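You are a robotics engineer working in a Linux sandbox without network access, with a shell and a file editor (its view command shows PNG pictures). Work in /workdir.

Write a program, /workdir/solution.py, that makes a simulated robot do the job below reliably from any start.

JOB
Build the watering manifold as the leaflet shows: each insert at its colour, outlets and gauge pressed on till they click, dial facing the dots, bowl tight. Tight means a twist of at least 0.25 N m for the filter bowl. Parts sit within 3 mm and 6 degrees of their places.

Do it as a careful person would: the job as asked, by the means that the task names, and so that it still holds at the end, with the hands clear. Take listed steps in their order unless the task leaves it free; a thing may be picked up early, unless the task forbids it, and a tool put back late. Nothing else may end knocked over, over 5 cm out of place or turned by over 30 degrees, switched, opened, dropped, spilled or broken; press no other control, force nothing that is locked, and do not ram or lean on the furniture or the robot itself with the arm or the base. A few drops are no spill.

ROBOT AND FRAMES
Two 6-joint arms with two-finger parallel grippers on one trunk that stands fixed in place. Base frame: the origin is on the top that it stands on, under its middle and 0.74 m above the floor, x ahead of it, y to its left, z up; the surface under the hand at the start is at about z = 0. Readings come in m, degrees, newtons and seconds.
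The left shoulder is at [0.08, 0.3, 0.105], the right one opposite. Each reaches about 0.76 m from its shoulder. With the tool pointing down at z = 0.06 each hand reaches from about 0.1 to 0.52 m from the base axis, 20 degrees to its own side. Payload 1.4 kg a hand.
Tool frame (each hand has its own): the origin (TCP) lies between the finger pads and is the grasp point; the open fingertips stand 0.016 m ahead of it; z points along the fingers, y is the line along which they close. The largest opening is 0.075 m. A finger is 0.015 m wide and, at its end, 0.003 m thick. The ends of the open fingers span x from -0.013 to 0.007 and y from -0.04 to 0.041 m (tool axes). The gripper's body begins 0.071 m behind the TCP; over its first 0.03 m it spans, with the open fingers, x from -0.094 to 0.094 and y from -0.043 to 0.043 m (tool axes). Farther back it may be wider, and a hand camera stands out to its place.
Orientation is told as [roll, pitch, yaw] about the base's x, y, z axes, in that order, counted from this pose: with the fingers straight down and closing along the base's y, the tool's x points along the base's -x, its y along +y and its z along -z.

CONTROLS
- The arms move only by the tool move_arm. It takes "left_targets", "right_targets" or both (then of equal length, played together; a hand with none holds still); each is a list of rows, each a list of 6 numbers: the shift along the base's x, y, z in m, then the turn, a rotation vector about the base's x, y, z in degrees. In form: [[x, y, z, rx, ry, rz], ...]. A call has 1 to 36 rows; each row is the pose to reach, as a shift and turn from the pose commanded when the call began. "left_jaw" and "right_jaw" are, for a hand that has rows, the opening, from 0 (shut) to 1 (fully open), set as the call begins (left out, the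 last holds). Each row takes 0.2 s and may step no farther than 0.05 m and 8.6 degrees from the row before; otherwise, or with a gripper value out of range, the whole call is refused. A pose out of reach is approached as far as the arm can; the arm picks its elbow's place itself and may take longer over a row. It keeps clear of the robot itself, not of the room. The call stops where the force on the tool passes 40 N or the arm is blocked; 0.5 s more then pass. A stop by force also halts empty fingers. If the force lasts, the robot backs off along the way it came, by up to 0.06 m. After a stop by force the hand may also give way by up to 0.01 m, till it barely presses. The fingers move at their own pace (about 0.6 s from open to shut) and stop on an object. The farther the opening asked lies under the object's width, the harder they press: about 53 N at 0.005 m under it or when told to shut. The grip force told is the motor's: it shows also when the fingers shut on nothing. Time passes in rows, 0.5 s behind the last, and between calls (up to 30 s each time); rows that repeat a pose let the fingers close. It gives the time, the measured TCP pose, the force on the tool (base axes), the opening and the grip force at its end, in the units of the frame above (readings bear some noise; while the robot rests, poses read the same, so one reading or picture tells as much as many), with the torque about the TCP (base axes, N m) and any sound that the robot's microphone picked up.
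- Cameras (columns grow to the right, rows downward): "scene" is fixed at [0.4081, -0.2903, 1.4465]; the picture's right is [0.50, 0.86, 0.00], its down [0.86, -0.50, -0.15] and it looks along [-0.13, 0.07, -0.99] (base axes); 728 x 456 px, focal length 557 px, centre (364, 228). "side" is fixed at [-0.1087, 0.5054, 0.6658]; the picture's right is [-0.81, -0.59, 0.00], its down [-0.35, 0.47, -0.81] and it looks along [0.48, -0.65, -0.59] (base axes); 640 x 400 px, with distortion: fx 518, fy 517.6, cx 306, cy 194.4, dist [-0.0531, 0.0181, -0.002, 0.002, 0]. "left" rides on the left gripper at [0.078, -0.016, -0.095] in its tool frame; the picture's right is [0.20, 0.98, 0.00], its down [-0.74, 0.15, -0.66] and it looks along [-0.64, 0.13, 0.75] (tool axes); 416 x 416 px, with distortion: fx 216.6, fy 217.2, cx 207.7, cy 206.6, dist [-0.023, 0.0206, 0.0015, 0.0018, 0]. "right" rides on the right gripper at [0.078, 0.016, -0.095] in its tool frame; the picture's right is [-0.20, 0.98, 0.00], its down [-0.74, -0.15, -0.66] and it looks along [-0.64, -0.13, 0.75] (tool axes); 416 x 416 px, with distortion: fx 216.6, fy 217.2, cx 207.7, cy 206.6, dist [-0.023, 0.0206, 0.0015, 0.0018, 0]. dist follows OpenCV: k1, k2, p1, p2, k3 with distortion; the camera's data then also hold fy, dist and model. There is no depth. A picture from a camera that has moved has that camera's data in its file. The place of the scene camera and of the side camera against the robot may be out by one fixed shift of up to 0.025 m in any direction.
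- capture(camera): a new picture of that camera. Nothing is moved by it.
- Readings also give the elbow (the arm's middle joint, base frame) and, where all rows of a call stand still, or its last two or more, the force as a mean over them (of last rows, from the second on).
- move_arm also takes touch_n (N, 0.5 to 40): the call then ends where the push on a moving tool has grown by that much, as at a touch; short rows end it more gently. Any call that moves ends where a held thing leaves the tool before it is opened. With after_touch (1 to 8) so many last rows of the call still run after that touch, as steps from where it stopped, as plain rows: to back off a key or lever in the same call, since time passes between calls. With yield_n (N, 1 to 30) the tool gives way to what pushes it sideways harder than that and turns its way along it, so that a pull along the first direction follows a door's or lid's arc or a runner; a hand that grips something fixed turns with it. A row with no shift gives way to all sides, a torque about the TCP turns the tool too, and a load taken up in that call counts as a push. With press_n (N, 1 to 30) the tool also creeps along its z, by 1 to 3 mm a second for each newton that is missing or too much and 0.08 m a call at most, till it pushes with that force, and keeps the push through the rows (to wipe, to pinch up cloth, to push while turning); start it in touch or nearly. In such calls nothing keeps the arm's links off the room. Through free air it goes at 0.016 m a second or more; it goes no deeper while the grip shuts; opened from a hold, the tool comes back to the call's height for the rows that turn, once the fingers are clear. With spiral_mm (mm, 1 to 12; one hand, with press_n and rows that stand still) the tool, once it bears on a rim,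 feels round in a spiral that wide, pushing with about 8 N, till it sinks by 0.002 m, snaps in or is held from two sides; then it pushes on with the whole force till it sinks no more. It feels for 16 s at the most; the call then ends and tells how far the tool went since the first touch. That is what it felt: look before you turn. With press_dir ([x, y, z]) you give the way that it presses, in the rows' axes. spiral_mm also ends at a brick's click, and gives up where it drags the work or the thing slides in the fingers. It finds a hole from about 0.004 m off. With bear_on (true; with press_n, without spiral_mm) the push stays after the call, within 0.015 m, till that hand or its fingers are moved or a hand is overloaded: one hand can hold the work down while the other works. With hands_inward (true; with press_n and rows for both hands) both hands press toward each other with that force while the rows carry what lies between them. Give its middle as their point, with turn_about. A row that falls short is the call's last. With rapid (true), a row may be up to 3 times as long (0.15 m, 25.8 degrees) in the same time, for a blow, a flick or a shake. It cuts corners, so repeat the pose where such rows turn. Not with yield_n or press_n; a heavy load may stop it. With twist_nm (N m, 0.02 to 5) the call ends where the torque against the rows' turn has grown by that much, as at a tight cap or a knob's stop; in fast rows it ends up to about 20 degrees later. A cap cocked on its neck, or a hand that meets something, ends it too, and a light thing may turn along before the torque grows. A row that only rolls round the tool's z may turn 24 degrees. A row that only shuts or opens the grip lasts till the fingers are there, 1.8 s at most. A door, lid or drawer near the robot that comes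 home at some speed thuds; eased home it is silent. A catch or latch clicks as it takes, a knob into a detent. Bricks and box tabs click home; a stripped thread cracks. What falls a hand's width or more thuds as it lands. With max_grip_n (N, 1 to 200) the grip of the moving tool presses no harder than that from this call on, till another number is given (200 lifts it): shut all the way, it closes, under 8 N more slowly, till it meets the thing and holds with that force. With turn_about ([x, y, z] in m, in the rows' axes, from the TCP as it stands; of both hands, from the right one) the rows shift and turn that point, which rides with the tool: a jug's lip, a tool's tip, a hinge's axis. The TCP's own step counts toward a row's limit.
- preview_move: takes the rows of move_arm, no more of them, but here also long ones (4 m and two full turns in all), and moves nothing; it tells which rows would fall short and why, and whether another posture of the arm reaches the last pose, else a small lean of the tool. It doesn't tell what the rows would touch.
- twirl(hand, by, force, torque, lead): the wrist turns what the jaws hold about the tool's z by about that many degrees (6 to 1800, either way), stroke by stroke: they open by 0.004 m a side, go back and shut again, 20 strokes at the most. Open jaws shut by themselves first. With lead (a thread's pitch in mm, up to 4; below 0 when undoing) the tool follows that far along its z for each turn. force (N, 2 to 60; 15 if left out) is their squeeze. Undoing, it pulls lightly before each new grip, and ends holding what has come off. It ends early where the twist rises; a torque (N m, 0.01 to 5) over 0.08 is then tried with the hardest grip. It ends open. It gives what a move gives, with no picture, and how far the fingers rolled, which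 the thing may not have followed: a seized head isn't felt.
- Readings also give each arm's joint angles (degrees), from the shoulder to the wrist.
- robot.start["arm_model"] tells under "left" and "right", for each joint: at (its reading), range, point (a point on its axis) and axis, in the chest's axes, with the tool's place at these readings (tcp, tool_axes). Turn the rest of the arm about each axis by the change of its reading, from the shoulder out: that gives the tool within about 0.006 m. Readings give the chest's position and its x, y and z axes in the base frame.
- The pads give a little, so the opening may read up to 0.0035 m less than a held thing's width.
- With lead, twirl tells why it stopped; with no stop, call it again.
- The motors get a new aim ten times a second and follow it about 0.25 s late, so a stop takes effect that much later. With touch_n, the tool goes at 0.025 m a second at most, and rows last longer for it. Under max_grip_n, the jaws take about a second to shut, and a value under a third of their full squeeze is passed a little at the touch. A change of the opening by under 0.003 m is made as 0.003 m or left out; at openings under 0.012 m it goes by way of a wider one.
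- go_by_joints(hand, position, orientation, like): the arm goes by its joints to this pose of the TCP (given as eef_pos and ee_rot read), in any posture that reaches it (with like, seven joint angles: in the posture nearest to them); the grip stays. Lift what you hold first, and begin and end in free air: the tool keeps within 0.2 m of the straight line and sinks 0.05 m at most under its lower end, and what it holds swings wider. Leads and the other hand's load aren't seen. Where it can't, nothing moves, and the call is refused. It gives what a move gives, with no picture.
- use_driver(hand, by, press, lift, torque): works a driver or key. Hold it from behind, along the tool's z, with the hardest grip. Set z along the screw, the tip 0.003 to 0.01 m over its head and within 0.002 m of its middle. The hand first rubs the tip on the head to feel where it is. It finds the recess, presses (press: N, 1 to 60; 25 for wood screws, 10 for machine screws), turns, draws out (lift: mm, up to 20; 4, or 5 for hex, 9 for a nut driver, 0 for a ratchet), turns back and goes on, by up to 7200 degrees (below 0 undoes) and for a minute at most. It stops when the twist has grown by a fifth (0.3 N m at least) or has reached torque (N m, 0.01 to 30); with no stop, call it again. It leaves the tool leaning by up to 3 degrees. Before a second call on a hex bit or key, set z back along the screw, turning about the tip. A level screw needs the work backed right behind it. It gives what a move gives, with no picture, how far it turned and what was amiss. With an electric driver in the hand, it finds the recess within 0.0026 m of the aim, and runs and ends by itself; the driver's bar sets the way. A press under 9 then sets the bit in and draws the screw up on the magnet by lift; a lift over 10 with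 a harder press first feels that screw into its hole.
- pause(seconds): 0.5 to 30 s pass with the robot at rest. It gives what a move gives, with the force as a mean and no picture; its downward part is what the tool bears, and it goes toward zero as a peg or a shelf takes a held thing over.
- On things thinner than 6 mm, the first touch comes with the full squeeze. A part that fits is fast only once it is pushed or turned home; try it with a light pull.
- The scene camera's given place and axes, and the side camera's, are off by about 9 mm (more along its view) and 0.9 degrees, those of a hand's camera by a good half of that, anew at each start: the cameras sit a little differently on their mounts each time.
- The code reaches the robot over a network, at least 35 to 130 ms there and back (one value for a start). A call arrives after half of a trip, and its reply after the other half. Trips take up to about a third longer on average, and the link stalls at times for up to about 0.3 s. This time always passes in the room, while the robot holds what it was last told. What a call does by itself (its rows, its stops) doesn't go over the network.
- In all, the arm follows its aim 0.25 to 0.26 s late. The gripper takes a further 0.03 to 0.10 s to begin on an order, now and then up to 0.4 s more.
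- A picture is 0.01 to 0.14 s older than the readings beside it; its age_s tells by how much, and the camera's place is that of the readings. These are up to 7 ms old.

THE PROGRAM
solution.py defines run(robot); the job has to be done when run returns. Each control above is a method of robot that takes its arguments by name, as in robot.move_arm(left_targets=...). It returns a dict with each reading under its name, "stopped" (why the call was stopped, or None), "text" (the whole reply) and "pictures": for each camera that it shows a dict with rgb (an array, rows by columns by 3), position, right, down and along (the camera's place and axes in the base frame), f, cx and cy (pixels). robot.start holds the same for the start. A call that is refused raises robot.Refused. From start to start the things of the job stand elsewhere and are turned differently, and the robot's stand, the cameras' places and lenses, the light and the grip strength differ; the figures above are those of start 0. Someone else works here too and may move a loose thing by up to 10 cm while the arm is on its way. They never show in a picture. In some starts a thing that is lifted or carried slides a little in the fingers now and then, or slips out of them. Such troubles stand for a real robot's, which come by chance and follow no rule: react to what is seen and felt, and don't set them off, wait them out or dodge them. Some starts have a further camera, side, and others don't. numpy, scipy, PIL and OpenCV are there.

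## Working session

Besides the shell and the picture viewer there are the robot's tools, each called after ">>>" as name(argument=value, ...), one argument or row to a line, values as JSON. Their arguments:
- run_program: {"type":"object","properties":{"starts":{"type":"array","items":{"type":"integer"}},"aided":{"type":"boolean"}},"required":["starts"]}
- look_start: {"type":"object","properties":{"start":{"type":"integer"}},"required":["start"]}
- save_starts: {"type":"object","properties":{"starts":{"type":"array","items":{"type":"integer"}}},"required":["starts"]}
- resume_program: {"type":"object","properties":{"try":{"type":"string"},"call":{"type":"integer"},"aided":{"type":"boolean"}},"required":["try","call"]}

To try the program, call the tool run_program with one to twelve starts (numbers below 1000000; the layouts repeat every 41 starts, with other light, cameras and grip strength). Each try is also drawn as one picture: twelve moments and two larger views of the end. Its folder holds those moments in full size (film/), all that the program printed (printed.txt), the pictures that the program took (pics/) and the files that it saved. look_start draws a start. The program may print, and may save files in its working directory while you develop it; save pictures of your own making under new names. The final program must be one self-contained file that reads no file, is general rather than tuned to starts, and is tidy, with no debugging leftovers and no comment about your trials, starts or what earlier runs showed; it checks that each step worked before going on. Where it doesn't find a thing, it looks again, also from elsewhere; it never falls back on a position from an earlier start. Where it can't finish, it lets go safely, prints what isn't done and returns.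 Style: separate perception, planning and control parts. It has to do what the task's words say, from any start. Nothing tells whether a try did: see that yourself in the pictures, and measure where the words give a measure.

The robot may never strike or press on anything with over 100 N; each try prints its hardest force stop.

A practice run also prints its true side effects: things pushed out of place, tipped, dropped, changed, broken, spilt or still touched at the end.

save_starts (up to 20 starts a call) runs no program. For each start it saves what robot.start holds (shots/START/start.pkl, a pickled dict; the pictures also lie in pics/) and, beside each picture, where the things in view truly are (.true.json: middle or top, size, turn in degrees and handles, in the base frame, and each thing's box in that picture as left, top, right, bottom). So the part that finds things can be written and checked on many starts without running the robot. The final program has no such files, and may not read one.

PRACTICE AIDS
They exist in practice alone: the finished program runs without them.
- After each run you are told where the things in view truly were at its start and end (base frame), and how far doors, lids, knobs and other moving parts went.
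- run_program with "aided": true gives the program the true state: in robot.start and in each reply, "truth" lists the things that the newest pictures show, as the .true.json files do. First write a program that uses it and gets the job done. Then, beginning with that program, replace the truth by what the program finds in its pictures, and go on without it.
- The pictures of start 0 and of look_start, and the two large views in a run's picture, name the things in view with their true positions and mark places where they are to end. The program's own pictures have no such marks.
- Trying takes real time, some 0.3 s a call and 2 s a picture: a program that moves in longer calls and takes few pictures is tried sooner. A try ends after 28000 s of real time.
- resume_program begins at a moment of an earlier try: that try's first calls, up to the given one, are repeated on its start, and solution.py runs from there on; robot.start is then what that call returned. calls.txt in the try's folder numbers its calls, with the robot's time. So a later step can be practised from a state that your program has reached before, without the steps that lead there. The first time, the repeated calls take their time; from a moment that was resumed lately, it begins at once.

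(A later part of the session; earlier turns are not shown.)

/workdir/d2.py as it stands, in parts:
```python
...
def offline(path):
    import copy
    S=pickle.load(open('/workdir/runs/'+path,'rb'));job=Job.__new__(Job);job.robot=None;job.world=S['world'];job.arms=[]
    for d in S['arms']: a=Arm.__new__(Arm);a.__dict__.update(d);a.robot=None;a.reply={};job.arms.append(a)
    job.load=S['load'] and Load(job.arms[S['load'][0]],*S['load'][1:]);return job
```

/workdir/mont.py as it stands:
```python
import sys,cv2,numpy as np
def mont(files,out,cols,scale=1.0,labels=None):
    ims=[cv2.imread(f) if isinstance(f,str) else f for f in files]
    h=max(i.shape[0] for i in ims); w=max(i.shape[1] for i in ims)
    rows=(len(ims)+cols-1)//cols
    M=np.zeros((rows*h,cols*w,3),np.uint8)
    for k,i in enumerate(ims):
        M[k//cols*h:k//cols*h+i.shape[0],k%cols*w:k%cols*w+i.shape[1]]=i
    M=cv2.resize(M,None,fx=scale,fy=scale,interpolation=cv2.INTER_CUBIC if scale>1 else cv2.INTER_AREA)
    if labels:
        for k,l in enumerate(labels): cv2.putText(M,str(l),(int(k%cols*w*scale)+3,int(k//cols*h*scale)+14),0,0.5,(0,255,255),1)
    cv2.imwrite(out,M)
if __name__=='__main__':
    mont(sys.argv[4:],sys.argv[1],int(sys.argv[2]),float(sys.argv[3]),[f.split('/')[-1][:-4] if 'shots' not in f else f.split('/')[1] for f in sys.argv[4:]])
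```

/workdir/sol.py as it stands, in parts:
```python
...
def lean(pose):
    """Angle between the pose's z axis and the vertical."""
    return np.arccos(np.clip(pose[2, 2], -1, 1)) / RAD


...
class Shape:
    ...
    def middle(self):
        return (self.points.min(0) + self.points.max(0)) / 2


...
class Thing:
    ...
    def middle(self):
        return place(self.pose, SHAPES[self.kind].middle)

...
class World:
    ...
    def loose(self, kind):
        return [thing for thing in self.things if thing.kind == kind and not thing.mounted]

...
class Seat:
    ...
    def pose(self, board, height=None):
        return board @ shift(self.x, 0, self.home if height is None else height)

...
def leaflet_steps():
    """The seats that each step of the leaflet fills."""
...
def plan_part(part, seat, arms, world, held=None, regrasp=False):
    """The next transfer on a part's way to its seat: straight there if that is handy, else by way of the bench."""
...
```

```bash
cd /workdir && sed -n 520,970p src/c_perception.py
```

```text
            self.take(self.GUESS + step[:-3])
            return board @ flat(*step[-3:])

        def misfit(scaled):
            now = moved(scaled)
            errors = [weight @ gap(now, self.tool(read) @ self.mount @ seen, pivot)
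                      for read, seen, pivot, weight in self.sightings]
            return np.concatenate([scaled] + [error / (1 + error @ error / 30) ** 0.25 for error in errors])

        return moved(least_squares(misfit, np.r_[self.values - self.GUESS, 0, 0, 0] / doubt, xtol=1e-4, ftol=1e-4).x)


def hide_arm(view, side, joints, margin):
    """Hides the grey pixels on an arm's foot, links and hand; margin is in mm."""
    links = link_poses(side, joints)
    foot = ARM_BASE[side] * (1, 1, 0)
    bends = [foot, links[1][:3, 3], links[2][:3, 3], place(links[2], (-60, 0, 60)), links[3][:3, 3], links[4][:3, 3],
             place(links[3], (-70, 0, 74))]
    ball = np.vstack([place(turn(axis, 90), circle(48 + margin, count=8)) for axis in range(3)])
    blocks = [np.vstack([a + ball, b + ball]) for a, b in zip(bends, bends[1:])]
    for pose, low, high in ((shift(*foot), (-38, -102, 0), (38, 102, 20)), (links[-1], (-95, -60, -166), (8, 60, -45)),
                            (links[-1], (-20, -45, -45), (8, 45, 16)), (links[-1], (0, -36, -135), (103, 36, -80))):
        blocks.append(place(pose, corners(np.subtract(low, margin), np.add(high, margin))))
    hide_grey(view, blocks)


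def hide_grey(view, blocks):
    covered = np.zeros(view.open.shape, np.uint8)
    for points in blocks:
        if view.in_front(points).all():
            fill_hull(covered, view.project(points), 1)
    grey = np.max([view.evidence(material) for material in ("dark", "white", "steel", "glass")], axis=0) > -0.5
    view.open[(covered > 0) & (cv2.dilate(grey.astype(np.uint8), np.ones((3, 3), np.uint8)) > 0)] = 0
    view.fresh *= view.open


def hide_robot(view, postures, margin):
    for side, joints in postures.items():
        hide_arm(view, side, joints, margin)
    ring = circle(55 + margin, count=12)
    hide_grey(view, [np.vstack([low + ring, high + ring]) for low, high in zip(MAST, MAST[1:])])


def hide_surroundings(view, board):
    """Leaves out what lies beyond the work area."""
    rows, columns = np.nonzero(view.fresh)
    ground = place(inverse(board), view.on_plane(np.c_[columns, rows], 20))[:, :2]
    view.fresh[rows, columns] = ((ground > WORK_AREA[0]) & (ground < WORK_AREA[1])).all(1)


# ----- Finding the things on the bench. -----

def find_large(view, kind, board):
    """The leaflet behind the board, or the tool case or the hose beside it; None if it isn't seen."""
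    shape = SHAPES[kind]
    ahead, reach, yaws, least = {"leaflet": (220, 280, range(-30, 31, 10), 30000), "hose": (0, 620, [0], 8000),
                                 "case": (0, 720, range(0, 180, 10), 20000)}[kind]
    _, pose = match(view, shape, [board @ flat(0, ahead, yaw) for yaw in yaws], reach, 10)[0]
    score, pose = match(view, shape, [pose @ turn(2, yaw) for yaw in range(-6, 7, 2)], 30, 4)[0]
    if score < least:
        return None
    return Thing(kind, fit_shape([view], shape, pose, spread((10, 10, 0.1), (0.01, 0.01, 3))).pose)


def explain(view, thing, margin):
    """Marks the pixels on and around a known thing that have its colours."""
    if not view.in_front(thing.middle)[0]:
        return
    pad = circle(1.5 + margin * view.focal[0] / length(thing.middle - view.eye), count=8)[:, :2]
    for piece in visible_pieces(thing.shape, thing.pose, view.eye):
        if piece.material in MATERIALS:
            covered = np.zeros(view.open.shape, np.uint8)
            fill_hull(covered, (view.project(place(thing.pose, piece.points))[:, None] + pad).reshape(-1, 2), 1)
            alike = np.max([view.evidence(name) for name in LOOKALIKES.get(piece.material, [piece.material])], axis=0)
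            view.fresh[(covered > 0) & (cv2.dilate((alike > -0.3).astype(np.uint8), np.ones((2, 2))) > 0)] = 0
    if thing.kind == "leaflet":
        view.hide(thing.middle + 0.97 * (thing.points - thing.middle), 0)


LOOKALIKES = {"glass": ("glass", "white", "steel"), "steel": ("steel", "white", "glass", "dark"),
              "white": ("white", "steel"), "brass": ("brass", "yellow", "orange"), "paint": ("paint", "green"),
              "dark": ("dark", "steel"), "orange": ("orange", "red", "brass"), "red": ("red", "orange")}

# For each kind: the materials that give it away, the size of their patch, and the agreement that it needs.
TELLTALES = {
    "strip": (("wood",), 70, 1.0), "holder": (("wood",), 45, 1.0), "rest": (("wood",), 36, 1.0),
    "bowl": (("blue",), 50, 1.5), "ring": (("red",), 70, 1.2), "screen": (("orange",), 24, 0.8),
    "gauge": (("steel", "white"), 36, 0.6), "outlet": (("glass", "dark"), 28, 0.5),
    **{colour: ((colour,), 14, 1.0) for colour in COLOURS},
}


def blobs(view, kind, area, count):
    """The likeliest points, just over the bench, for a thing of this kind."""
    materials, size, _ = TELLTALES[kind]
    (x0, y0), (x1, y1) = area
    grid = np.dstack(np.meshgrid(np.arange(x0, x1, size / 6), np.arange(y0, y1, size / 6), 18))
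    evidence = np.max([view.evidence(material) for material in materials], axis=0)
    strength = sample(np.maximum(evidence, -0.5) * view.fresh, view.project(grid), 0)
    strength = strength * ((grid - view.eye) @ view.pose[:3, 2] > 40)
    strength = cv2.GaussianBlur(strength, (0, 0), 1.8) - cv2.GaussianBlur(np.maximum(strength, 0), (0, 0), 6)
    peaks = (strength >= cv2.dilate(strength, np.ones((9, 9), np.uint8))) & (strength > 0.15)
    return grid[peaks][np.argsort(-strength[peaks])[:count]]


@functools.lru_cache(maxsize=None)
def stances(kind):
    """The ways in which a thing rests on a level top, each with how likely it is."""
    if kind not in PARTS or kind == "ring":
        return [(turn(2, yaw), 1) for yaw in range(0, {"strip": 180, "holder": 90}.get(kind, 1), 6)]
    yaws, tall = range(0, 360, 20), 2 * SHAPES[kind].middle[2]
    ways = [(turn(2, yaw), 1) for yaw in (yaws if kind == "gauge" else [0])]
    ways += [(lying(kind, 0, 0, yaw, 0, flip), 0.8 if kind in COLOURS else 1)
             for yaw in yaws for flip in range(1 + (kind == "gauge"))]
    if kind in (*COLOURS, "bowl"):
        ways.append((shift(z=tall) @ turn(0, 180), 0.5))
    if kind in COLOURS:
        ways += [(shift(z=3) @ turn(2, yaw) @ turn(1, 40), 0.6) for yaw in range(0, 360, 30)]
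    if kind == "gauge":
        ways += [(shift(z=4.3) @ turn(2, yaw) @ turn(1, 67), 0.9) for yaw in yaws]
    return ways


def tops_under(point, things, margin):
    """The heights of the flat wooden tops that lie under a point, and of the bench if it shows there."""
    tops, bare = [], True
    for thing in things:
        if thing.kind in ("board", "strip", "holder"):
            solid = thing.solids[0]
            outside = (np.abs(place(inverse(solid.pose), point)) - solid.half)[:2].max()
            tops += [2 * solid.half[2]] * int(outside < margin)
            bare &= outside > -margin
    return tops + [0.0] * int(bare)


def sockets(kind, things):
    """The points at which a part's foot stands in the thing that is made for it."""
    points = []
    for thing in things:
        if thing.kind == "strip" and kind in COLOURS:
            points += [place(thing.pose, (x, 0, STRIP_FLOOR)) for x in STRIP_HOLES]
        if thing.kind == "holder" and kind == "gauge":
            points.append(place(thing.pose, (0, 0, HOLDER_FLOOR)))
    return points


def rests_on_wood(view, point):
    """Whether the ring's wooden rest shows in the middle of a ring near the point."""
    return sample(view.evidence("wood"), view.project(point + np.vstack([circle(4), circle(9)]))).mean() > 0


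@dataclass
class Sighting:
    thing: Thing
    score: float


def sight_thing(view, kind, point, things):
    """Readings of a thing of this kind that shows near the point: one for each stance, the best first."""
    size = length(np.ptp(SHAPES[kind].points, axis=0))
    pixel = length(view.eye - point) / view.focal[0]
    cell, reach = max(size / 36, 0.7 * pixel), 6 + size / (3 if kind == "strip" else 4)
    levels = [(z, False) for z in tops_under(point, things, 30)] if kind in PARTS else [(0.0, False)]
    if kind == "ring" and rests_on_wood(view, point):
        levels = [(RING_REST, False)]
    holes = [hole for hole in sockets(kind, things) if length((hole - point)[:2]) < 45]
    levels += [(hole[2], True) for hole in holes[:1]]
    best = {}
    for z, sunk in levels:
        shape = Thing(kind, np.eye(4), sunk).shape
        ways = [(shift(z=z) @ pose, likely) for pose, likely in stances(kind) if not sunk or lean(pose) < 1]
        middles = [place(pose, shape.middle) for pose, _ in ways]
        poses = [shift(*view.on_plane(view.project([point]), middle[2])[0] - middle) @ pose
                 for middle, (pose, _) in zip(middles, ways)]
        for (score, pose), (_, likely) in zip(match(view, shape, poses, reach, cell, False), ways):
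            thing, stance = Thing(kind, pose, sunk), (z, sunk, round(lean(pose)))
            if sunk:
                fits = min(length(hole - pose[:3, 3]) for hole in holes) < 3 + 1.5 * pixel
            else:
                fits = kind not in PARTS or z in (RING_REST, *tops_under(thing.middle, things, pixel))
            score *= (likely * (1.1 if sunk or z == RING_REST else 0.85 if z else 1)) ** min(pixel / 2, 1)
            if fits and score > (best[stance].score if stance in best else 0):
                best[stance] = Sighting(thing, score)
    sightings = sorted(best.values(), key=lambda seen: -seen.score)
    sightings = [seen for seen in sightings[:4 if pixel < SHARP else 1] if seen.score > 0.5 * sightings[0].score]
    for thing in (seen.thing for seen in sightings if len(stances(kind)) > 1):
        turned = [nudged(thing.pose, (0, 0, 0, 0, 0, yaw), thing.middle) for yaw in (0, -3, 3, -6, 6, -9, 9)]
        thing.pose = match(view, thing.shape, turned, 2 * cell, cell)[0][1]
    return sightings


def sight_again(view, thing):
    """A reading of a thing in about the pose that it was known to have."""
    score, pose = match(view, thing.shape, [thing.pose], 8, 1)[0]
    return Sighting(Thing(thing.kind, pose, thing.sunk), score)


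def is_there(view, thing):
    quality, share = agreement(view, thing.shape, thing.pose)
    return share > 0.5 and quality > TELLTALES[thing.kind][2]


def best_reading(view, things, known, close):
    """The likeliest of several readings of one thing, or None. In a close picture it is the edges that choose."""
    rivals = [Thing(thing.kind, thing.pose, thing.sunk, grain=length(thing.middle - view.eye) / view.focal[0])
              for thing in things if is_there(view, thing) and stands_out(view, thing.shape, thing.pose)]
    rivals = [thing for thing in rivals if not close or thing.grain < SHARP and refine(view, thing, known)]
    return max(rivals, key=lambda thing: thing.share + 0.05 * (thing is rivals[0]) - 0.1 * is_propped(thing), default=None)


def find_things(view, wanted, known, area, close):
    """Finds up to so many things of each wanted kind, the plainest first, and marks them in the view.

    A thing that a close picture bears out only weakly comes last, and counts only where one was expected.
    """
    found, weak, missing = [], [], dict(wanted)
    recalled = [sight_again(view, thing) for thing in known if close and thing.kind in wanted and not thing.mounted
                and thing.grain < SHARP and view.sees(thing.middle)[0]]

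    def accept(thing):
        found.append(thing)
        missing[thing.kind] -= 1
        explain(view, thing, 1.5)

    for _ in range(2):
        groups = [sight_thing(view, kind, point, known)
                  for kind, count in missing.items() if count > 0 for point in blobs(view, kind, area, count + 2)]
        groups = sorted(filter(None, groups), key=lambda group: -group[0].score) + [[seen] for seen in recalled]
        for first, *others in ([seen.thing for seen in group] for group in groups):
            others += [seen.thing for seen in recalled if seen.thing.kind == first.kind and seen.thing is not first
                       and length(view.project(seen.thing.middle) - view.project(first.middle)) < 15]
            thing = best_reading(view, [first, *others], known, close) if missing[first.kind] > 0 else None
            if thing is not None and close and thing.share < 0.6:
                weak.append(thing)
            elif thing is not None:
                accept(thing)
        if not found:
            break
    for thing in sorted(weak, key=lambda thing: -thing.share):
        expected = any(old.kind == thing.kind and length(old.middle - thing.middle) < 30 for old in known)
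        if expected and missing[thing.kind] > 0 and is_there(view, thing):
            accept(thing)
    return found


SHARP = 1.6     # mm to a pixel
RESTING, PROPPED = spread((6, 6, 0.3), (0.2, 0.2, 8)), spread((6, 6, 0.5), 12)


def is_propped(thing):
    """Whether it neither stands nor lies flat."""
    heights = np.abs(thing.pose[2, 1:3] if thing.kind == "gauge" else thing.pose[2, 2:3])
    return bool(((heights > 0.09) & (heights < 0.995)).any())


def ribs_uppermost(view, pose):
    """A bowl's pose, turned end for end if its ribs show at the end that was taken for its smooth mouth."""
    angles = (heading(place(inverse(pose), view.eye)) + np.linspace(-55, 55, 45)) * RAD
    ribbing = []
    for heights in (np.arange(9.0, 17), np.arange(61.0, 69)):
        points = np.dstack(np.broadcast_arrays(25 * np.cos(angles), 25 * np.sin(angles), heights[:, None]))
        pixels = view.project(place(pose, points))
        shown = sample(view.open, pixels, 0).min(0) > 0.99
        bends = np.abs(np.diff(np.log(sample(view.rgb, pixels).mean((0, 2)) + 10), 2))
        ribbing.append(np.r_[bends[shown[2:] & shown[:-2]], 0].mean())
    trace("   ribs", ribbing[0], ribbing[1])  #DBG
    return pose if ribbing[1] > ribbing[0] else pose @ shift(z=77) @ turn(0, 180)


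def facing(view, pose):
    """How squarely the camera looks at a gauge's dial (1) or at its back (-1)."""
    return -unit(place(inverse(pose), view.eye) - (0, 0, 45))[1]


def dial_as_seen(view, pose):
    """A gauge's pose, turned about if the face that shows is printed but was taken for the back, or the reverse."""
    side = np.sign(facing(view, pose))
    across, up = np.meshgrid(*[np.arange(-20, 20.1, 0.8)] * 2)
    pixels = view.project(place(pose, np.dstack(np.broadcast_arrays(across, -10 * side, 45 + up))))
    brightness = cv2.GaussianBlur(np.log(sample(view.rgb, pixels).mean(2) + 10), (0, 0), 1)
    inner = (np.hypot(across, up) < 13) & (sample(view.open, pixels, 0) > 0.99)
    printing = np.r_[np.abs(brightness - cv2.GaussianBlur(brightness, (0, 0), 2))[inner], 0].mean()
    trace("   dial", facing(view, pose), printing)  #DBG
    return pose if (printing > 0.015) == (side > 0) else pose @ turn(2, 180)


def fit_resting(view, shape, pose, props):
    """Fits a thing as it rests by itself or, if that is plainly better, as it leans on one of the props."""
    level = propped = fit_shape([view], shape, pose, RESTING, reaches=(4, 3, 2, 2))
    if level.share > 0.8 or props.gaps(place(level.pose, shape.points)).min() > 5:
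        return level
    floor, sight = place(pose, shape.points)[:, 2].min(), place(pose, shape.middle) - view.eye
    for reach in (5, 4, 3, 2, 2, 2):
        rise = floor - place(propped.pose, shape.points)[:, 2].min()
        propped = fit_shape([view], shape, shift(*sight * rise / sight[2]) @ propped.pose, PROPPED, reaches=(reach,))
    return propped if propped.share > level.share + 0.12 and propped.share > 0.55 else level


def refine(view, thing, known):
    """Fits a thing to the edges of a close picture. False if they don't bear it out."""
    fit = fit_shape([view], thing.shape, thing.pose, RESTING, reaches=(4, 3, 2))
    if thing.kind == "bowl":
        fit.pose = ribs_uppermost(view, fit.pose)
    if thing.kind == "gauge" and abs(facing(view, fit.pose)) > 0.4:
        fit.pose = dial_as_seen(view, fit.pose)
    if thing.kind in PARTS:
        props = Room([solid for other in known if length(other.middle - thing.middle) > 15 or other.kind != thing.kind
                      for solid in other.solids])
        fit = fit_resting(view, thing.shape, fit.pose, props)
    trace("   refine", thing.kind, thing.middle, "lean", lean(thing.pose).round(), lean(fit.pose).round(), thing.sunk, fit.support, fit.share)  #DBG
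    thing.pose, thing.share = fit.pose, fit.share
    return fit.share > 0.4 and fit.support > 12


def refit(view, shape, pose, prior, starts):
    """Fits a thing that is expected at the pose. If that fit is poor, it tries the steps from there.

    Even then the thing stays where it was expected in all that the picture doesn't tell.
    """
    fit = fit_shape([view], shape, pose, prior, reaches=(5, 3, 2, 2))
    if fit.share < 0.7:
        others = [fit_shape([view], shape, nudged(pose, step, place(pose, shape.middle)), prior, reaches=(5, 3, 2))
                  for step in starts]
        other = max(others, key=lambda candidate: candidate.support)
        other = fit_shape([view], shape, other.pose, prior / 9, reaches=(2, 2, 2), expected=pose)
        fit = other if other.support > 1.2 * fit.support + 4 else fit
    return fit


def sight_load(view, kind, tool, hold):
    """Where a part is between the fingers, in which it may have slid or tipped."""
    view = copy.copy(view)
    view.open = np.ones_like(view.open)
    steps = itertools.product((-5, 0, 5), (-4, 0, 4, 8), (-14, 0, 14))
    starts = [np.r_[tool[:3, :3] @ (x, 0, z), tool[:3, 1] * tip] for x, z, tip in steps]
    return refit(view, SHAPES[kind], tool @ hold, spread((1.2, 0.4, 1.2), (1, 2, 1), tool), starts)


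def sight_placed(view, part):
    """Where a part is that was last seen resting near its pose."""
    starts = [np.r_[x, y, 0, 0, 0, 0] for x in (-5, 0, 5) for y in (-5, 0, 5)]
    tipping = 3 if is_propped(part) else 0.7
    return refit(view, part.shape, part.pose, spread((3, 3, 1.2), (tipping, tipping, 4)), starts)


def sight_seated(view, kind, home):
    """Where a part is that was put into its seat, in which it may stand too high, or turned."""
    starts = [np.r_[0, 0, z, 0, 0, yaw] for z in (0, -4, 4, 8, 12) for yaw in range(0, 180 if kind == "gauge" else 1, 22)]
    fit = refit(view, Thing(kind, home, kind in PEGS).shape, home, spread((0.5, 0.5, 6), (2, 2, 30)), starts)
    if kind == "gauge" and abs(facing(view, fit.pose)) > 0.4:
        fit.pose = dial_as_seen(view, fit.pose)
    return fit


class World:
    """What is known to be on the bench. A part that is in a hand is not in it."""

    def __init__(self, board):
        self.things = [Thing("board", board)]
        self.overview = None
        self.phantoms = []          # what the overview seemed to show, but close pictures didn't

    @property
    def board(self):
        return self.things[0].pose

    def loose(self, kind):
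        return [thing for thing in self.things if thing.kind == kind and not thing.mounted]

    def mounted(self):
        """The points of each mounted part, in the board's frame."""
        return [place(inverse(self.board), thing.points) for thing in self.things if thing.mounted]

    def solids(self, without=None):
        return [solid for thing in self.things if thing is not without for solid in thing.solids]

    def forget(self, thing):
        self.things = [other for other in self.things if other is not thing]

    def doubt(self, thing):
        """Forgets a thing that close pictures didn't show, and keeps the overview from finding it again."""
        self.forget(thing)
        if thing.grain > SHARP:
            self.phantoms.append(thing)

    def move(self, pose):
        for thing in self.things:
            thing.pose = pose @ thing.pose

    def survey(self, view):
        """Takes in a picture of the whole bench."""
        explain(view, self.things[0], 1)
        for kind in LARGE:
            thing = find_large(view, kind, self.board)
            if thing is not None:
                self.things = [other for other in self.things if other.kind != kind] + [thing]
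                explain(view, thing, 8)
        for thing in self.phantoms:
            explain(view, thing, 3)
        self.observe(view, place(self.board, (50, 50, 0)), 620, close=False)
        for kind in TELLTALES:
            for surplus in self.loose(kind)[:-max(self.missing(kind), 1)]:
                self.forget(surplus)
        self.overview = view

    def missing(self, kind):
        """How many things of a kind are loose, here or in a hand."""
        return PARTS.get(kind, 1) - sum(thing.mounted and thing.kind == kind for thing in self.things)

    def observe(self, view, centre, reach, close=True):
        """Takes in what a picture shows within reach of the centre."""
        area, margin = (centre[:2] - reach, centre[:2] + reach), 5 if close else 2
        hide_surroundings(view, self.board)
        for thing in self.things:
            if thing.mounted or thing.kind not in TELLTALES:
                explain(view, thing, margin)
        self.things = [thing for thing in self.things if not self.has_gone(view, thing)]
        for thing in self.things:
            if close and view.sees(thing.points).mean() < 0.5 and length(thing.middle - centre) > 30:
                explain(view, thing, margin)
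        for kinds in (("strip", "holder"), (*PARTS, "rest")):
            for thing in find_things(view, {kind: self.missing(kind) for kind in kinds}, self.things, area, close):
                self.merge(thing)
            for thing in self.things:
                if thing.kind in kinds:
                    explain(view, thing, margin)

    def has_gone(self, view, thing):
        """Whether the picture plainly shows that a loose thing is not where it was."""
        if thing.mounted or thing.kind not in TELLTALES or not view.sees(thing.middle)[0]:
            return False
        pixel = length(thing.middle - view.eye) / view.focal[0]
        sight = np.linspace(thing.middle, view.eye, 60)[1:]
        if pixel > 1.5 * thing.grain + 1 or Room(self.solids(thing)).gaps(sight).min() < 5:
            return False
        _, pose = match(view, thing.shape, [thing.pose], 4 + 4 * max(pixel, thing.grain), max(pixel, 1))[0]
        return agreement(view, thing.shape, thing.pose)[1] > 0.7 and not is_there(view, Thing(thing.kind, pose, thing.sunk))

    def merge(self, thing):
        """Adds a sighting, unless a sharper one of the same thing is known."""
        apart = {old: length((old.middle - thing.middle)[:2]) for old in self.loose(thing.kind)}
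        if not any(old.grain < 0.6 * thing.grain and way < 5 * thing.grain for old, way in apart.items()):
            self.things = [old for old in self.things if apart.get(old, np.inf) > 22] + [thing]
```

```bash
cd /workdir && cat x0.py d2.py why.py t10.py xa.py xb.py build.py o.sh m.py
```

```text
import sys,pickle,os,time,sol,copy
np.set_printoptions(precision=1,suppress=True,linewidth=190)
class Spy:
    def __init__(s,r): s.r=r;s.start=r.start;s.Refused=r.Refused;s.log=[];s.n=0;s.t=0;s.truth=r.start.get('truth')
    def __getattr__(s,name):
        f=getattr(s.r,name)
        def g(**kw):
            out=f(**kw);s.n+=1;s.t=out.get('t',s.t)
            s.log.append((name,kw,{k:v for k,v in out.items() if k not in('pictures',)}))
            if out.get('truth'): s.truth=out['truth']
            ex={k:v for k,v in out.items() if not k.startswith(('stopped in','left_','right_','chest','right joints','left joints')) and k not in('text','truth','pictures','t','taken','stops so far') and v is not None}
            if ex: print('    #',s.n,name,ex)
            return out
        return g
PIC=[0];SPY=[None]
def tidy(a):
    if isinstance(a,(tuple,list)): return '('+' '.join(map(tidy,a))+')'
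    return '%.3g'%a if isinstance(a,float) else str(a)
def trace(*a): print('%d/%.0fs'%(SPY[0].n,SPY[0].t),*map(tidy,a))
def shot(v,things,tag):
    PIC[0]+=1;name='p%03d_%s'%(PIC[0],tag)
    cv2.imwrite(name+'.jpg',overlay(v,[(t.shape,t.pose) for t in things if v.in_front(t.points).all()],1.5 if v.size[0]<500 else 1.3))
    pickle.dump((v.picture,v.pose,things,SPY[0].truth,SPY[0].n),open(name+'.pkl','wb'))
def truth_near(pose):
    return [(t['name'].split()[-1],np.array(t['centre'])*1000,t['tilt'],t['yaw']) for t in SPY[0].truth or [] if length(np.array(t['centre'][:2])*1000-pose[:2,3]-(12,-1))<30]
sol.truth_near=truth_near;sol.trace=trace;sol.shot=shot
def save(job,tag):
    state=dict(world=copy.copy(job.world),arms=[{k:v for k,v in a.__dict__.items() if k not in('robot','reply')} for a in job.arms],n=SPY[0].n,load=job.load and (job.arms.index(job.load.arm),job.load.kind,job.load.grasp,job.load.anchor))
    pickle.dump(state,open('state_%s.pkl'%tag,'wb'));print('saved',tag,SPY[0].n)
sol.checkpoint=lambda job,seat:save(job,seat.name.replace(' at the','').replace(' ','_'))
def restore(robot,path):
    S=pickle.load(open('/workdir/runs/'+path,'rb'));job=Job.__new__(Job);job.begun=None;job.astray=None;job.robot=robot;job.world=S['world'];job.arms=[]
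    for d in S['arms']: a=Arm.__new__(Arm);a.clicks=0;a.adrift=False;a.__dict__.update(d);a.robot=robot;a.reply={};job.arms.append(a)
    job.load=S['load'] and Load(job.arms[S['load'][0]],*S['load'][1:]);SPY[0].n=S['n'];return job
def run(robot):
    sys.stdout=open('out.txt','w',1);robot=SPY[0]=Spy(robot)
    try: main(robot)
    except Exception:
        import traceback;print(traceback.format_exc())
    print('END',robot.n,robot.t,time.process_time());pickle.dump(robot.log,open('calls.pkl','wb'))
import pickle,json,time,cv2,numpy as np
from sol import *
from mont import mont
np.set_printoptions(precision=2,suppress=True,linewidth=170)
def gam(im,g=.7): return (255*(np.clip(im,0,255)/255.)**g).astype(np.uint8)
def start(k): return pickle.load(open(f'shots/{k}/start.pkl','rb'))
def truth(k): return json.load(open(f'shots/{k}/pics/000_scene.true.json'))['things']
KIND={'barbed outlet':'outlet','filter screen':'screen','seal ring':'ring','filter bowl':'bowl','pressure gauge':'gauge','insert strip':'strip','tool case':'case','ring rest':'rest','coiled garden hose':'hose',**{c+' flow insert':c for c in COLOURS}}
def overlay(view,items,sc=2,box=None,col=(255,0,255)):
    x0,y0,x1,y1=box or (0,0,*view.size)
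    src=gam(view.rgb[...,::-1]*(.75+.25*view.open[...,None]))
    im=cv2.warpAffine(src,np.array([[sc,0,-x0*sc+(sc-1)/2],[0,sc,-y0*sc+(sc-1)/2]],float),(int((x1-x0)*sc),int((y1-y0)*sc)),flags=cv2.INTER_CUBIC)
    for shape,pose in items:
        for p in visible_pieces(shape,pose,view.eye):
            u=(view.project(place(pose,p.points))-[x0,y0]+.5)*sc-.5
            h=cv2.convexHull(np.clip(u,-3000,3000).astype(np.float32))[:,0];h=np.vstack([h,h[:1]])
            run=np.r_[0,np.cumsum(length(np.diff(h,axis=0)))];s=np.arange(0,min(run[-1],8000),5)
            for a,b in zip(np.interp(s,run,h[:,0]),np.interp(s,run,h[:,1])):
                if 0<=a<im.shape[1]-1 and 0<=b<im.shape[0]-1: im[int(round(b)),int(round(a))]=col
    return im
def crop(view,shape,pose,px=240,items=(),minr=14):
    u=view.project(place(pose,shape.points));c=(u.min(0)+u.max(0))/2;r=max((u.max(0)-u.min(0)).max()*.75,minr)
    im=overlay(view,[(shape,pose),*items],px/(2*r),(c[0]-r,c[1]-r,c[0]+r,c[1]+r));return cv2.resize(im,(px,px))
def caps(run,cam=None):
    L=pickle.load(open(f'runs/{run}/log.pkl','rb'))
    return [(t[2],r['pictures'][t[1]]) for t,r in L if t[0]=='cap' and cam in(None,t[1])]
def told(r,side):
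    P=shift(*np.array(r[side+'_eef_pos'])*1000);P[:3,:3]=Rotation.from_euler('xyz',r[side+'_ee_rot'],degrees=True).as_matrix();return P@DOWN
def resting(kind,x,y,yaw,how,z=0):
    S=SHAPES[kind]
    if how=='up': return flat(x,y,yaw,z)
    r=np.abs(S.points[:,1]).max()
    return flat(x,y,yaw,r)@turn(1,90)@turn(2,how if not isinstance(how,str) else 0)@shift(z=-S.middle[2])
def plot(x,y,t,sc=60,w=300,h=200,line=False,c=None):
    im=np.full((h,w,3),255,np.uint8);x0,x1=np.min(x),np.max(x)+1e-9
    for k in(-1,0,1):cv2.line(im,(0,int(h/2-k*sc)),(w,int(h/2-k*sc)),(180,180,180))
    for yy,col in zip(np.atleast_2d(y),[(200,0,0),(0,0,220),(0,150,0)]):
        P=np.c_[10+(w-20)*(np.array(x)-x0)/(x1-x0),h/2-sc*np.array(yy)].astype(np.int32)
        for p in P: cv2.circle(im,tuple(map(int,p)),2,col,-1)
        if line: cv2.polylines(im,[P],False,col)
    cv2.putText(im,t+' %.1f..%.1f'%(x0,x1),(3,12),0,.4,(0,0,0));cv2.rectangle(im,(0,0),(w-1,h-1),(0,0,0));return im
def robot_hide(v,S,margin=5):
    for side in('left','right'):
        q=solve_joints(side,told_tool(S,side));hide_arm(v,side,q,margin)
import glob
def rundir(r): return glob.glob('/workdir/runs/%03d_start%s'%(int(str(r).split(':')[0]),(str(r).split(':')+['*'])[1]))[0]
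def loadshot(r,k):
    f=glob.glob(rundir(r)+'/p%03d_*.pkl'%int(k))[0];p,pose,things,tr,n=pickle.load(open(f,'rb'));v=View(p,pose);v.name=f.split('/')[-1][:-4];v.n=n;v.truth=tr;return v,things
def drawn(v,things,sc,box=None):
    im=overlay(v,[],sc,box);x0,y0=box[:2] if box else(0,0);o=im.copy()
    for t in things:
        if not v.in_front(t.points).all(): continue
        for p in visible_pieces(t.shape,t.pose,v.eye):
            u=(v.project(place(t.pose,p.points))-[x0,y0]+.5)*sc-.5
            cv2.polylines(o,[(cv2.convexHull(np.clip(u,-3000,3000).astype(np.float32))*16).astype(np.int32)],True,(255,0,255),1,cv2.LINE_AA,4)
    return cv2.addWeighted(im,.5,o,.5,0)
def zoom(v,things,px=380,kind=None):
    t=things[0] if len(things)==1 else min([t for t in things if t.kind in PARTS and v.in_front(t.middle)[0]],key=lambda t:length(v.project(t.middle)-v.centre+(0,70))+1000*(t.kind not in v.name))
    u=v.project(t.points);c=(u.min(0)+u.max(0))/2;r=max((u.max(0)-u.min(0)).max()*.85,30)
    return cv2.resize(drawn(v,things,px/(2*r),(c[0]-r,c[1]-r,c[0]+r,c[1]+r)),(px,px))
def offline(path):
    import copy
    S=pickle.load(open('/workdir/runs/'+path,'rb'));job=Job.__new__(Job);job.robot=None;job.world=S['world'];job.arms=[]
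    for d in S['arms']: a=Arm.__new__(Arm);a.__dict__.update(d);a.robot=None;a.reply={};job.arms.append(a)
    job.load=S['load'] and Load(job.arms[S['load'][0]],*S['load'][1:]);return job
# why.py run:start shot kind : plan for the part as seen in that shot
from d2 import *
import sys
def setup(r,k,kind):
    v,th=loadshot(r,k);d=rundir(r);f=max(glob.glob(d+'/state_*.pkl'),key=lambda f:(lambda n:n if n<=v.n else -1)(pickle.load(open(f,'rb'))['n']))
    job=offline(f.split('runs/')[1]);job.world.things=th
    part=min(job.world.loose(kind),key=lambda t:length(v.project(t.middle)-v.centre+(0,70))+t.grain*20)
    seat=[s for ss in leaflet_steps() for s in ss if s.kind==kind and not any(t.mounted and t.kind==kind and length(t.pose[:2,3]-s.pose(job.world.board)[:2,3])<5 for t in th)][0]
    return v,job,part,seat
if __name__=='__main__':
    v,job,part,seat=setup(*sys.argv[1:4]);print(part.middle,lean(part.pose),part.share)
    print([(t.kind,t.middle.round().tolist(),round(lean(t.pose)),round(t.grain,1)) for t in job.world.things if length(t.middle-part.middle)<110])
    t0=time.time();tr=plan_part(part,seat,job.arms,job.world);print(tr and (tr.cost,tr.chain),time.time()-t0)
    arm=job.arms[0];room=job.room(arm,part);G=grasps_for(part.kind);T,J,C=posture_costs(arm,Station(spins(part.kind,part.pose)),G);rows=[]
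    for g,k in zip(*np.nonzero(np.isfinite(C))):
        h,gaps=clearances(arm,room,J[g,k],hand_points('right',G[g].width,G[g].opening));rows.append((round(min(h+1,gaps.min()),1),round(h,1),round(gaps.min(),1),round(G[g].tilt),G[g].opening,G[g].hold[:3,3].round().tolist()))
    for r in sorted(rows,reverse=True)[:6]: print(*r)
    cv2.imwrite('v/a.png',drawn(v,job.world.things,2))
# planner feasibility on truth-corrected worlds
from d2 import *
import sys
W=pickle.load(open('worlds.pkl','rb'))
class FArm:
    def __init__(s,side):
        s.side=side;s.calibration=Calibration(side,np.eye(4));s.reluctance=0 if side=='right' else 2.5;s.joints=s.waiting=folded(-30 if side=='right' else 0)
    def joints_for(s,T): return s.calibration.readings_for(T)
def one(k):
    w=W[k];arms=[FArm('right'),FArm('left')];out=[];t0=time.time()
    for seat in sum(leaflet_steps(),[]):
        parts=w.loose(seat.kind)
        if parts:
            plans=[(plan_part(p,seat,arms,w),p) for p in parts[:1]];tr,p=min(plans,key=lambda x:x[0].cost if x[0] else 999)
            if tr is None or tr.cost>7 or len(tr.chain)>1: out.append('%s:%s'%(seat.kind,'NONE@%s'%p.middle.round() if tr is None else '%.0f '%tr.cost+'>'.join('%s%d%s'%(a,t,'_' if l>45 else '') for a,t,l in tr.chain)))
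            w.things.remove(p)
        w.things.append(Thing(seat.kind,seat.pose(w.board),mounted=True))
    print(k,'%.0fs'%(time.time()-t0),' | '.join(out),flush=True)
if __name__=='__main__':
    from multiprocessing import Pool
    Pool(2).map(one,list(map(int,sys.argv[1:])) or range(41),1)
def main(robot):
    prep=Job.prepare
    def p(job): prep(job);save(job,'prep');print([(t.kind,t.middle.round().tolist()) for t in job.world.things])
    Job.prepare=p
    sol.run(robot)
def main(robot):
    job=Job(robot);job.prepare();save(job,'prep')
    for part in sorted([t for t in job.world.things if t.kind in PARTS],key=lambda t:t.middle[1]):
        near=[t for t in job.world.loose(part.kind) if length(t.middle-part.middle)<25]
        if near and near[0].grain<1.0 and part.kind!='gauge': continue
        try:
            s=job.inspect(job.nearest_arm(part.middle),near[0] if near else part);trace('seen',s.kind,s.middle,lean(s.pose),s.share,truth_near(shift(*s.middle)))
        except Setback as e: trace('SETBACK',part.kind,part.middle,e)
    job.calibrate(job.arms[1]);job.park(job.arms[0]);job.park(job.arms[1]);save(job,'all')
import glob,sys,os
def source(final=False):
    s=''.join(open(f).read() for f in sorted(glob.glob('/workdir/src/*.py')))
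    if final: s=''.join(l for l in s.splitlines(True) if not l.rstrip().endswith('#DBG'))
    return s.replace('#MAT\n',open('/workdir/materials.txt').read())
HOOKS='''
def trace(*a): pass
def shot(*a): pass
def truth_near(*a): pass
def checkpoint(*a): pass
'''
if __name__=='__main__':
    open('/workdir/sol.py','w').write(source()+HOOKS)
    if len(sys.argv)>1:
        open('/workdir/solution.py','w').write(source(True) if sys.argv[1]=='final' else "import sys\nsys.path.insert(0,'/workdir')\nfrom d2 import *\n"+''.join(open('/workdir/'+f).read() for f in sys.argv[1:]))
#!/bin/bash
# o.sh run start [from-call] [to-call] : compact log ; V=1 for all lines
f=$(ls -d runs/$(printf %03d $1)_start$2)/out.txt
awk -v a=${3:-0} -v b=${4:-99999} '{split($1,x,"/"); if ($1 ~ /^[0-9]+\//) n=x[1]+0; if (n>=a && n<=b) print}' $f | { if [ -z "$V" ]; then grep -v -e calibrate -e refine -e ' sight ' -e ' load ' -e ribs -e '^saved' -e "^\[(" -e aligned -e 'push [15]0\? ' ; else cat; fi; } | sed -e 's/  */ /g' -e 's/\[ /[/g' -e 's/ \]/]/g' -e 's/-0\. /0 /g' -e 's/\. / /g'| cut -c1-${W:-170}
# m.py run[:start] k k kf ...   (suffix f = full frame)
import sys
from d2 import *
ims=[];names=[];n=len(sys.argv)-2;cols=min(n,4 if n<=12 else 6);px=390 if n<=12 else 260
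if n<=2: px=640
for k in sys.argv[2:]:
    v,th=loadshot(sys.argv[1],k.rstrip('f'));ims.append(drawn(v,th,px/v.size[1]) if k[-1]=='f' else zoom(v,th,px));names.append(v.name)
mont(ims,'v/a.png',cols,1,names)
```

```bash
cd /workdir && for s in 0 14 19 36 6 13; do echo "## $s"; grep -a -e " seen " runs/027_start$s/out.txt | sed -e 's/  */ /g' -e 's/\[ /[/g' -e 's/ \]/]/g' | cut -c1-170; done
```

```text
## 0
38/72s seen outlet [231.3 -616.6 14.8] 90 0.735 ((outlet [224. -609. 15.] 90 95))
41/78s seen outlet [367.1 -524. 26.9] 0.00717 0.753 ((outlet [359. -513. 27.] 0 -76))
44/83s seen outlet [240.1 -516.2 14.7] 89.8 0.562 ((outlet [233. -508. 15.] 90 -166))
47/89s seen outlet [572.8 -512.3 14.8] 90 0.471 ((outlet [566. -497. 15.] 90 163))
51/96s seen blue [442.2 -377.2 20.] 0.0333 0.909 ((insert [432. -365. 20.] 0 -90))
55/103s seen yellow [530.4 -265.6 14.] 0.0526 0.978 ((insert [518. -254. 14.] 0 13))
59/111s seen green [416.8 -176.1 14.] 0.0322 0.878 ((insert [403. -165. 14.] 0 73))
62/117s seen bowl [513.6 -21.7 25.3] 90 0.9 ((bowl [499. -10. 25.] 91 -72))
65/123s seen ring [218.3 73.5 10.7] 0.0349 0.826 ((ring [202. 80. 11.] 0 -89) (rest [202. 80. 6.] 0 -89))
## 14
34/59s seen screen [133. -148.8 35.] 0.102 0.878 ((screen [123. -144. 35.] 0 -142))
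38/66s seen outlet [620.8 -67. 14.8] 89.9 0.534 ((outlet [611. -58. 15.] 90 154))
43/76s seen outlet [737.1 -4.3 14.6] 90 0.814 ((outlet [726. 7. 15.] 90 -100))
47/87s seen red [589.7 47.4 14.] 0.0186 0.978 ((insert [579. 54. 14.] 0 66))
50/93s seen outlet [660.2 78.3 14.8] 90 0.829 ()
82/155s seen ring [22.4 119.7 10.9] 0.0303 0.764 ((ring [11. 122. 11.] 0 3) (rest [11. 122. 6.] 0 3))
86/163s seen yellow [309.8 149.7 14.] 0.0519 0.918 ((insert [297. 153. 14.] 0 105))
90/169s seen green [429.4 150.7 19.9] 0.0147 0.841 ((insert [458. 156. 20.] 0 1) (insert [416. 155. 20.] 0 1) (strip [458. 156. 9.] 0 1))
93/175s seen bowl [156.6 183.2 25.4] 90.1 0.836 ((bowl [144. 186. 25.] 91 33))
96/181s seen gauge [299. 210.3 9.5] 90 0.487 ((gauge [285. 214. 10.] 90 -77))
## 19
34/65s seen outlet [391.3 -644.4 14.8] 89.8 0.492 ((outlet [380. -643. 15.] 90 -129))
38/72s seen outlet [480.5 -587.1 14.7] 89.9 0.784 ((outlet [470. -584. 15.] 90 -6))
41/77s seen outlet [684.8 -533.9 14.8] 90 0.788 ((outlet [674. -530. 15.] 90 156))
44/83s seen blue [555.4 -508.8 8.4] 90 1 ((insert [544. -506. 9.] 90 17))
48/90s seen green [406.6 -383.9 14.] 0.0179 0.82 ((insert [397. -382. 14.] 0 54))
51/98s seen gauge [526.9 -271.6 9.7] 90 0.697 ((gauge [515. -270. 10.] 90 -26))
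55/107s seen screen [130.6 -195.7 35.1] 0.232 0.811 ((screen [122. -193. 35.] 0 44))
59/114s seen bowl [461.1 -30.3 24.9] 90.2 0.8 ((bowl [450. -29. 25.] 91 -169))
62/120s seen ring [367.7 -25. 11.] 0.0792 0.757 ((ring [357. -23. 11.] 0 -105) (rest [357. -23. 6.] 0 -105))
## 36
35/65s seen outlet [430.7 -645.2 14.8] 90.1 0.48 ((outlet [427. -649. 15.] 90 123))
39/72s seen outlet [207.9 -619.7 14.6] 89.8 0.603 ((outlet [206. -619. 15.] 90 -148))
43/77s seen outlet [285.5 -613.7 14.6] 90.1 0.737 ((outlet [284. -613. 15.] 90 -18))
46/82s seen outlet [516.6 -601.3 14.8] 90 0.808 ((outlet [514. -601. 15.] 90 142))
49/88s seen red [544. -544.1 14.] 0.00845 0.911 ((insert [541. -544. 14.] 0 -4))
52/95s seen yellow [456.7 -310.9 14.] 0.0438 0.88 ((insert [454. -311. 14.] 0 123))
56/102s seen gauge [502.9 -208.3 9.9] 90 0.575 ((gauge [500. -208. 10.] 90 63))
60/110s seen ring [242.1 -72.8 11.] 0.0996 0.756 ((ring [240. -74. 11.] 0 -89) (rest [240. -74. 6.] 0 -89))
63/115s seen bowl [424. -62.1 25.1] 90 0.832 ((bowl [422. -65. 25.] 91 -114))
## 6
34/62s seen outlet [322.1 -506.3 27.] 0.0251 0.755 ((outlet [324. -510. 27.] 0 -113))
38/69s seen outlet [625. -481.2 14.8] 89.9 0.574 ((outlet [625. -488. 15.] 90 115))
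44/81s seen outlet [232.2 -407.4 14.8] 90 0.762 ((outlet [234. -410. 15.] 90 156))
48/89s seen blue [493. -383. 14.] 0.0484 0.878 ((insert [494. -388. 14.] 0 -174))
52/97s seen white [391.1 -325.3 14.] 0.0173 0.92 ((insert [394. -330. 14.] 0 91))
55/104s seen green [542.9 -212.7 14.] 0.0144 0.825 ((insert [545. -217. 14.] 0 119))
58/109s seen gauge [547.3 -142.2 9.9] 89.9 0.567 ((gauge [549. -149. 10.] 90 174))
62/115s seen screen [399.1 -25.5 35.] 0.0291 0.807 ((screen [402. -29. 35.] 0 60))
93/174s seen ring [226.9 95.3 11.2] 0.114 0.889 ((ring [233. 92. 11.] 0 -109) (rest [233. 92. 6.] 0 -109))
97/181s seen bowl [462.5 154.6 25.1] 90.4 0.784 ((bowl [468. 148. 25.] 91 -152))
## 13
34/66s seen outlet [530.4 -580.5 14.7] 89.8 0.561 ((outlet [533. -571. 15.] 90 -76))
38/72s seen outlet [242.2 -512.8 14.5] 90.3 0.756 ((outlet [245. -507. 15.] 90 -45))
42/77s seen outlet [323.5 -459.2 14.6] 89.9 0.726 ((outlet [326. -453. 15.] 90 -153))
45/82s seen red [438. -430.7 20.] 0.00949 0.886 ((insert [440. -424. 20.] 0 -90))
49/90s seen outlet [156. -386.9 14.7] 89.8 0.606 ((outlet [160. -382. 15.] 90 -139))
52/96s seen green [438.7 -306.9 31.9] 0.0474 0.898 ((insert [440. -298. 20.] 0 -90))
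56/104s seen gauge [397. -191.6 18.6] 101 0.758 ((gauge [397. -186. 19.] 101 -148))
59/109s seen bowl [502.7 22.5 26.2] 90.3 0.87 ((bowl [500. 29. 25.] 91 129))
62/114s seen ring [244.2 70.9 11.2] 0.054 0.778 ((ring [243. 75. 11.] 0 -106) (rest [243. 75. 6.] 0 -106))
```

```bash
cd /workdir && cat > t17.py <<'EOF'
# planner feasibility on the close-up worlds of run 27
from d2 import *
import sys
def fmt(tr,p): return 'NONE@%s l%.0f'%(p.middle.round(),lean(p.pose)) if tr is None else '%.0f '%tr.cost+'>'.join('%s%d%s'%(a,t,'_' if l>45 else '') for a,t,l in tr.chain)
def one(k):
    job=offline('027_start%d/state_all.pkl'%k);w=job.world;arms=job.arms;out=[];t0=time.time()
    for seat in sum(leaflet_steps(),[]):
        parts=w.loose(seat.kind)
        if parts:
            plans=[(plan_part(p,seat,arms,w),p) for p in parts];tr,p=min(plans,key=lambda x:x[0].cost if x[0] else 999)
            if tr is None or tr.cost>7 or len(tr.chain)>1: out.append('%s:%s'%(seat.kind,fmt(tr,p)))
            w.things.remove(p)
        else: out.append(seat.kind+':absent')
        w.things.append(Thing(seat.kind,seat.pose(w.board),mounted=True))
    print(k,'%.0fs'%(time.time()-t0),' | '.join(out),flush=True)
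if __name__=='__main__':
    from multiprocessing import Pool
    Pool(2).map(one,list(map(int,sys.argv[1:])) or [0,6,13,14,15,16,19,25,31,32,40,36],1)
EOF
python3 build.py && time python3 t17.py
```

```text
0 40s outlet:10 r-90_>r-58 | outlet:NONE@[ 573. -512.   15.] l90 | bowl:NONE@[514. -22.  25.] l90 | gauge:absent
6 41s outlet:8 r-58 | outlet:9 r-90_>r40 | outlet:11 r-110_>r40 | bowl:7 r54>r0 | gauge:14 r110_>r-58>r-24
14 30s outlet:10 l46 | outlet:14 l-110_>r40 | outlet:NONE@[741.  -5.  15.] l90 | outlet:NONE@[623. -68.  15.] l90 | bowl:11 l-58>r0 | gauge:12 l46>r-12
13 66s blue:13 r70_>r40 | yellow:NONE@[ 398. -145.    8.] l90 | outlet:7 r40 | outlet:10 r70_>r40 | outlet:9 r90_>r40 | outlet:8 r90_>r40 | bowl:9 r54>r0 | gauge:12 r-110_>r-58
15 39s outlet:10 r-110_>r40 | outlet:11 r-110_>r40 | bowl:12 r-110_>r-50>r0 | gauge:14 r-110_>r-58>r-24
19 37s outlet:8 r46 | outlet:10 r90_>r-58 | outlet:NONE@[ 685. -534.   15.] l90 | outlet:absent | bowl:7 r54>r0 | gauge:13 r70_>r-58>r-24
16 43s blue:11 r90_>r46 | yellow:NONE@[ 395. -369.    8.] l90 | outlet:9 r-110_>r40 | outlet:NONE@[ 614. -526.   15.] l90 | bowl:12 l40>r0 | gauge:13 r70_>r-58>r-24
31 41s green:NONE@[ 396. -202.   14.] l180 | bowl:NONE@[424. 134.  25.] l90 | gauge:14 r-110_>r-58>r-24
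25 54s outlet:10 r-90_>r-58 | outlet:9 r-90_>r40 | outlet:9 r-110_>r40 | outlet:13 r-110_>r40 | bowl:NONE@[518.  56.  25.] l90 | gauge:13 r110_>r-58>r-24
32 52s outlet:10 r54_>r40 | outlet:10 r-110_>r-58 | outlet:9 r90_>r40 | outlet:8 r-90_>r40 | bowl:9 r54>r0 | gauge:15 r110_>r-58>r-24
40 51s outlet:10 r70_>r40 | outlet:11 r-90_>r40 | outlet:10 r-110_>r40 | bowl:9 r54>r0 | gauge:14 r110_>r-58>r-24
36 41s outlet:9 r90_>r40 | outlet:9 r-110_>r40 | outlet:10 r-110_>r40 | bowl:12 r90_>r54>r0 | gauge:14 r-110_>r-58>r-24
real	4m43.656s
user	8m47.263s
sys	0m0.935s
```

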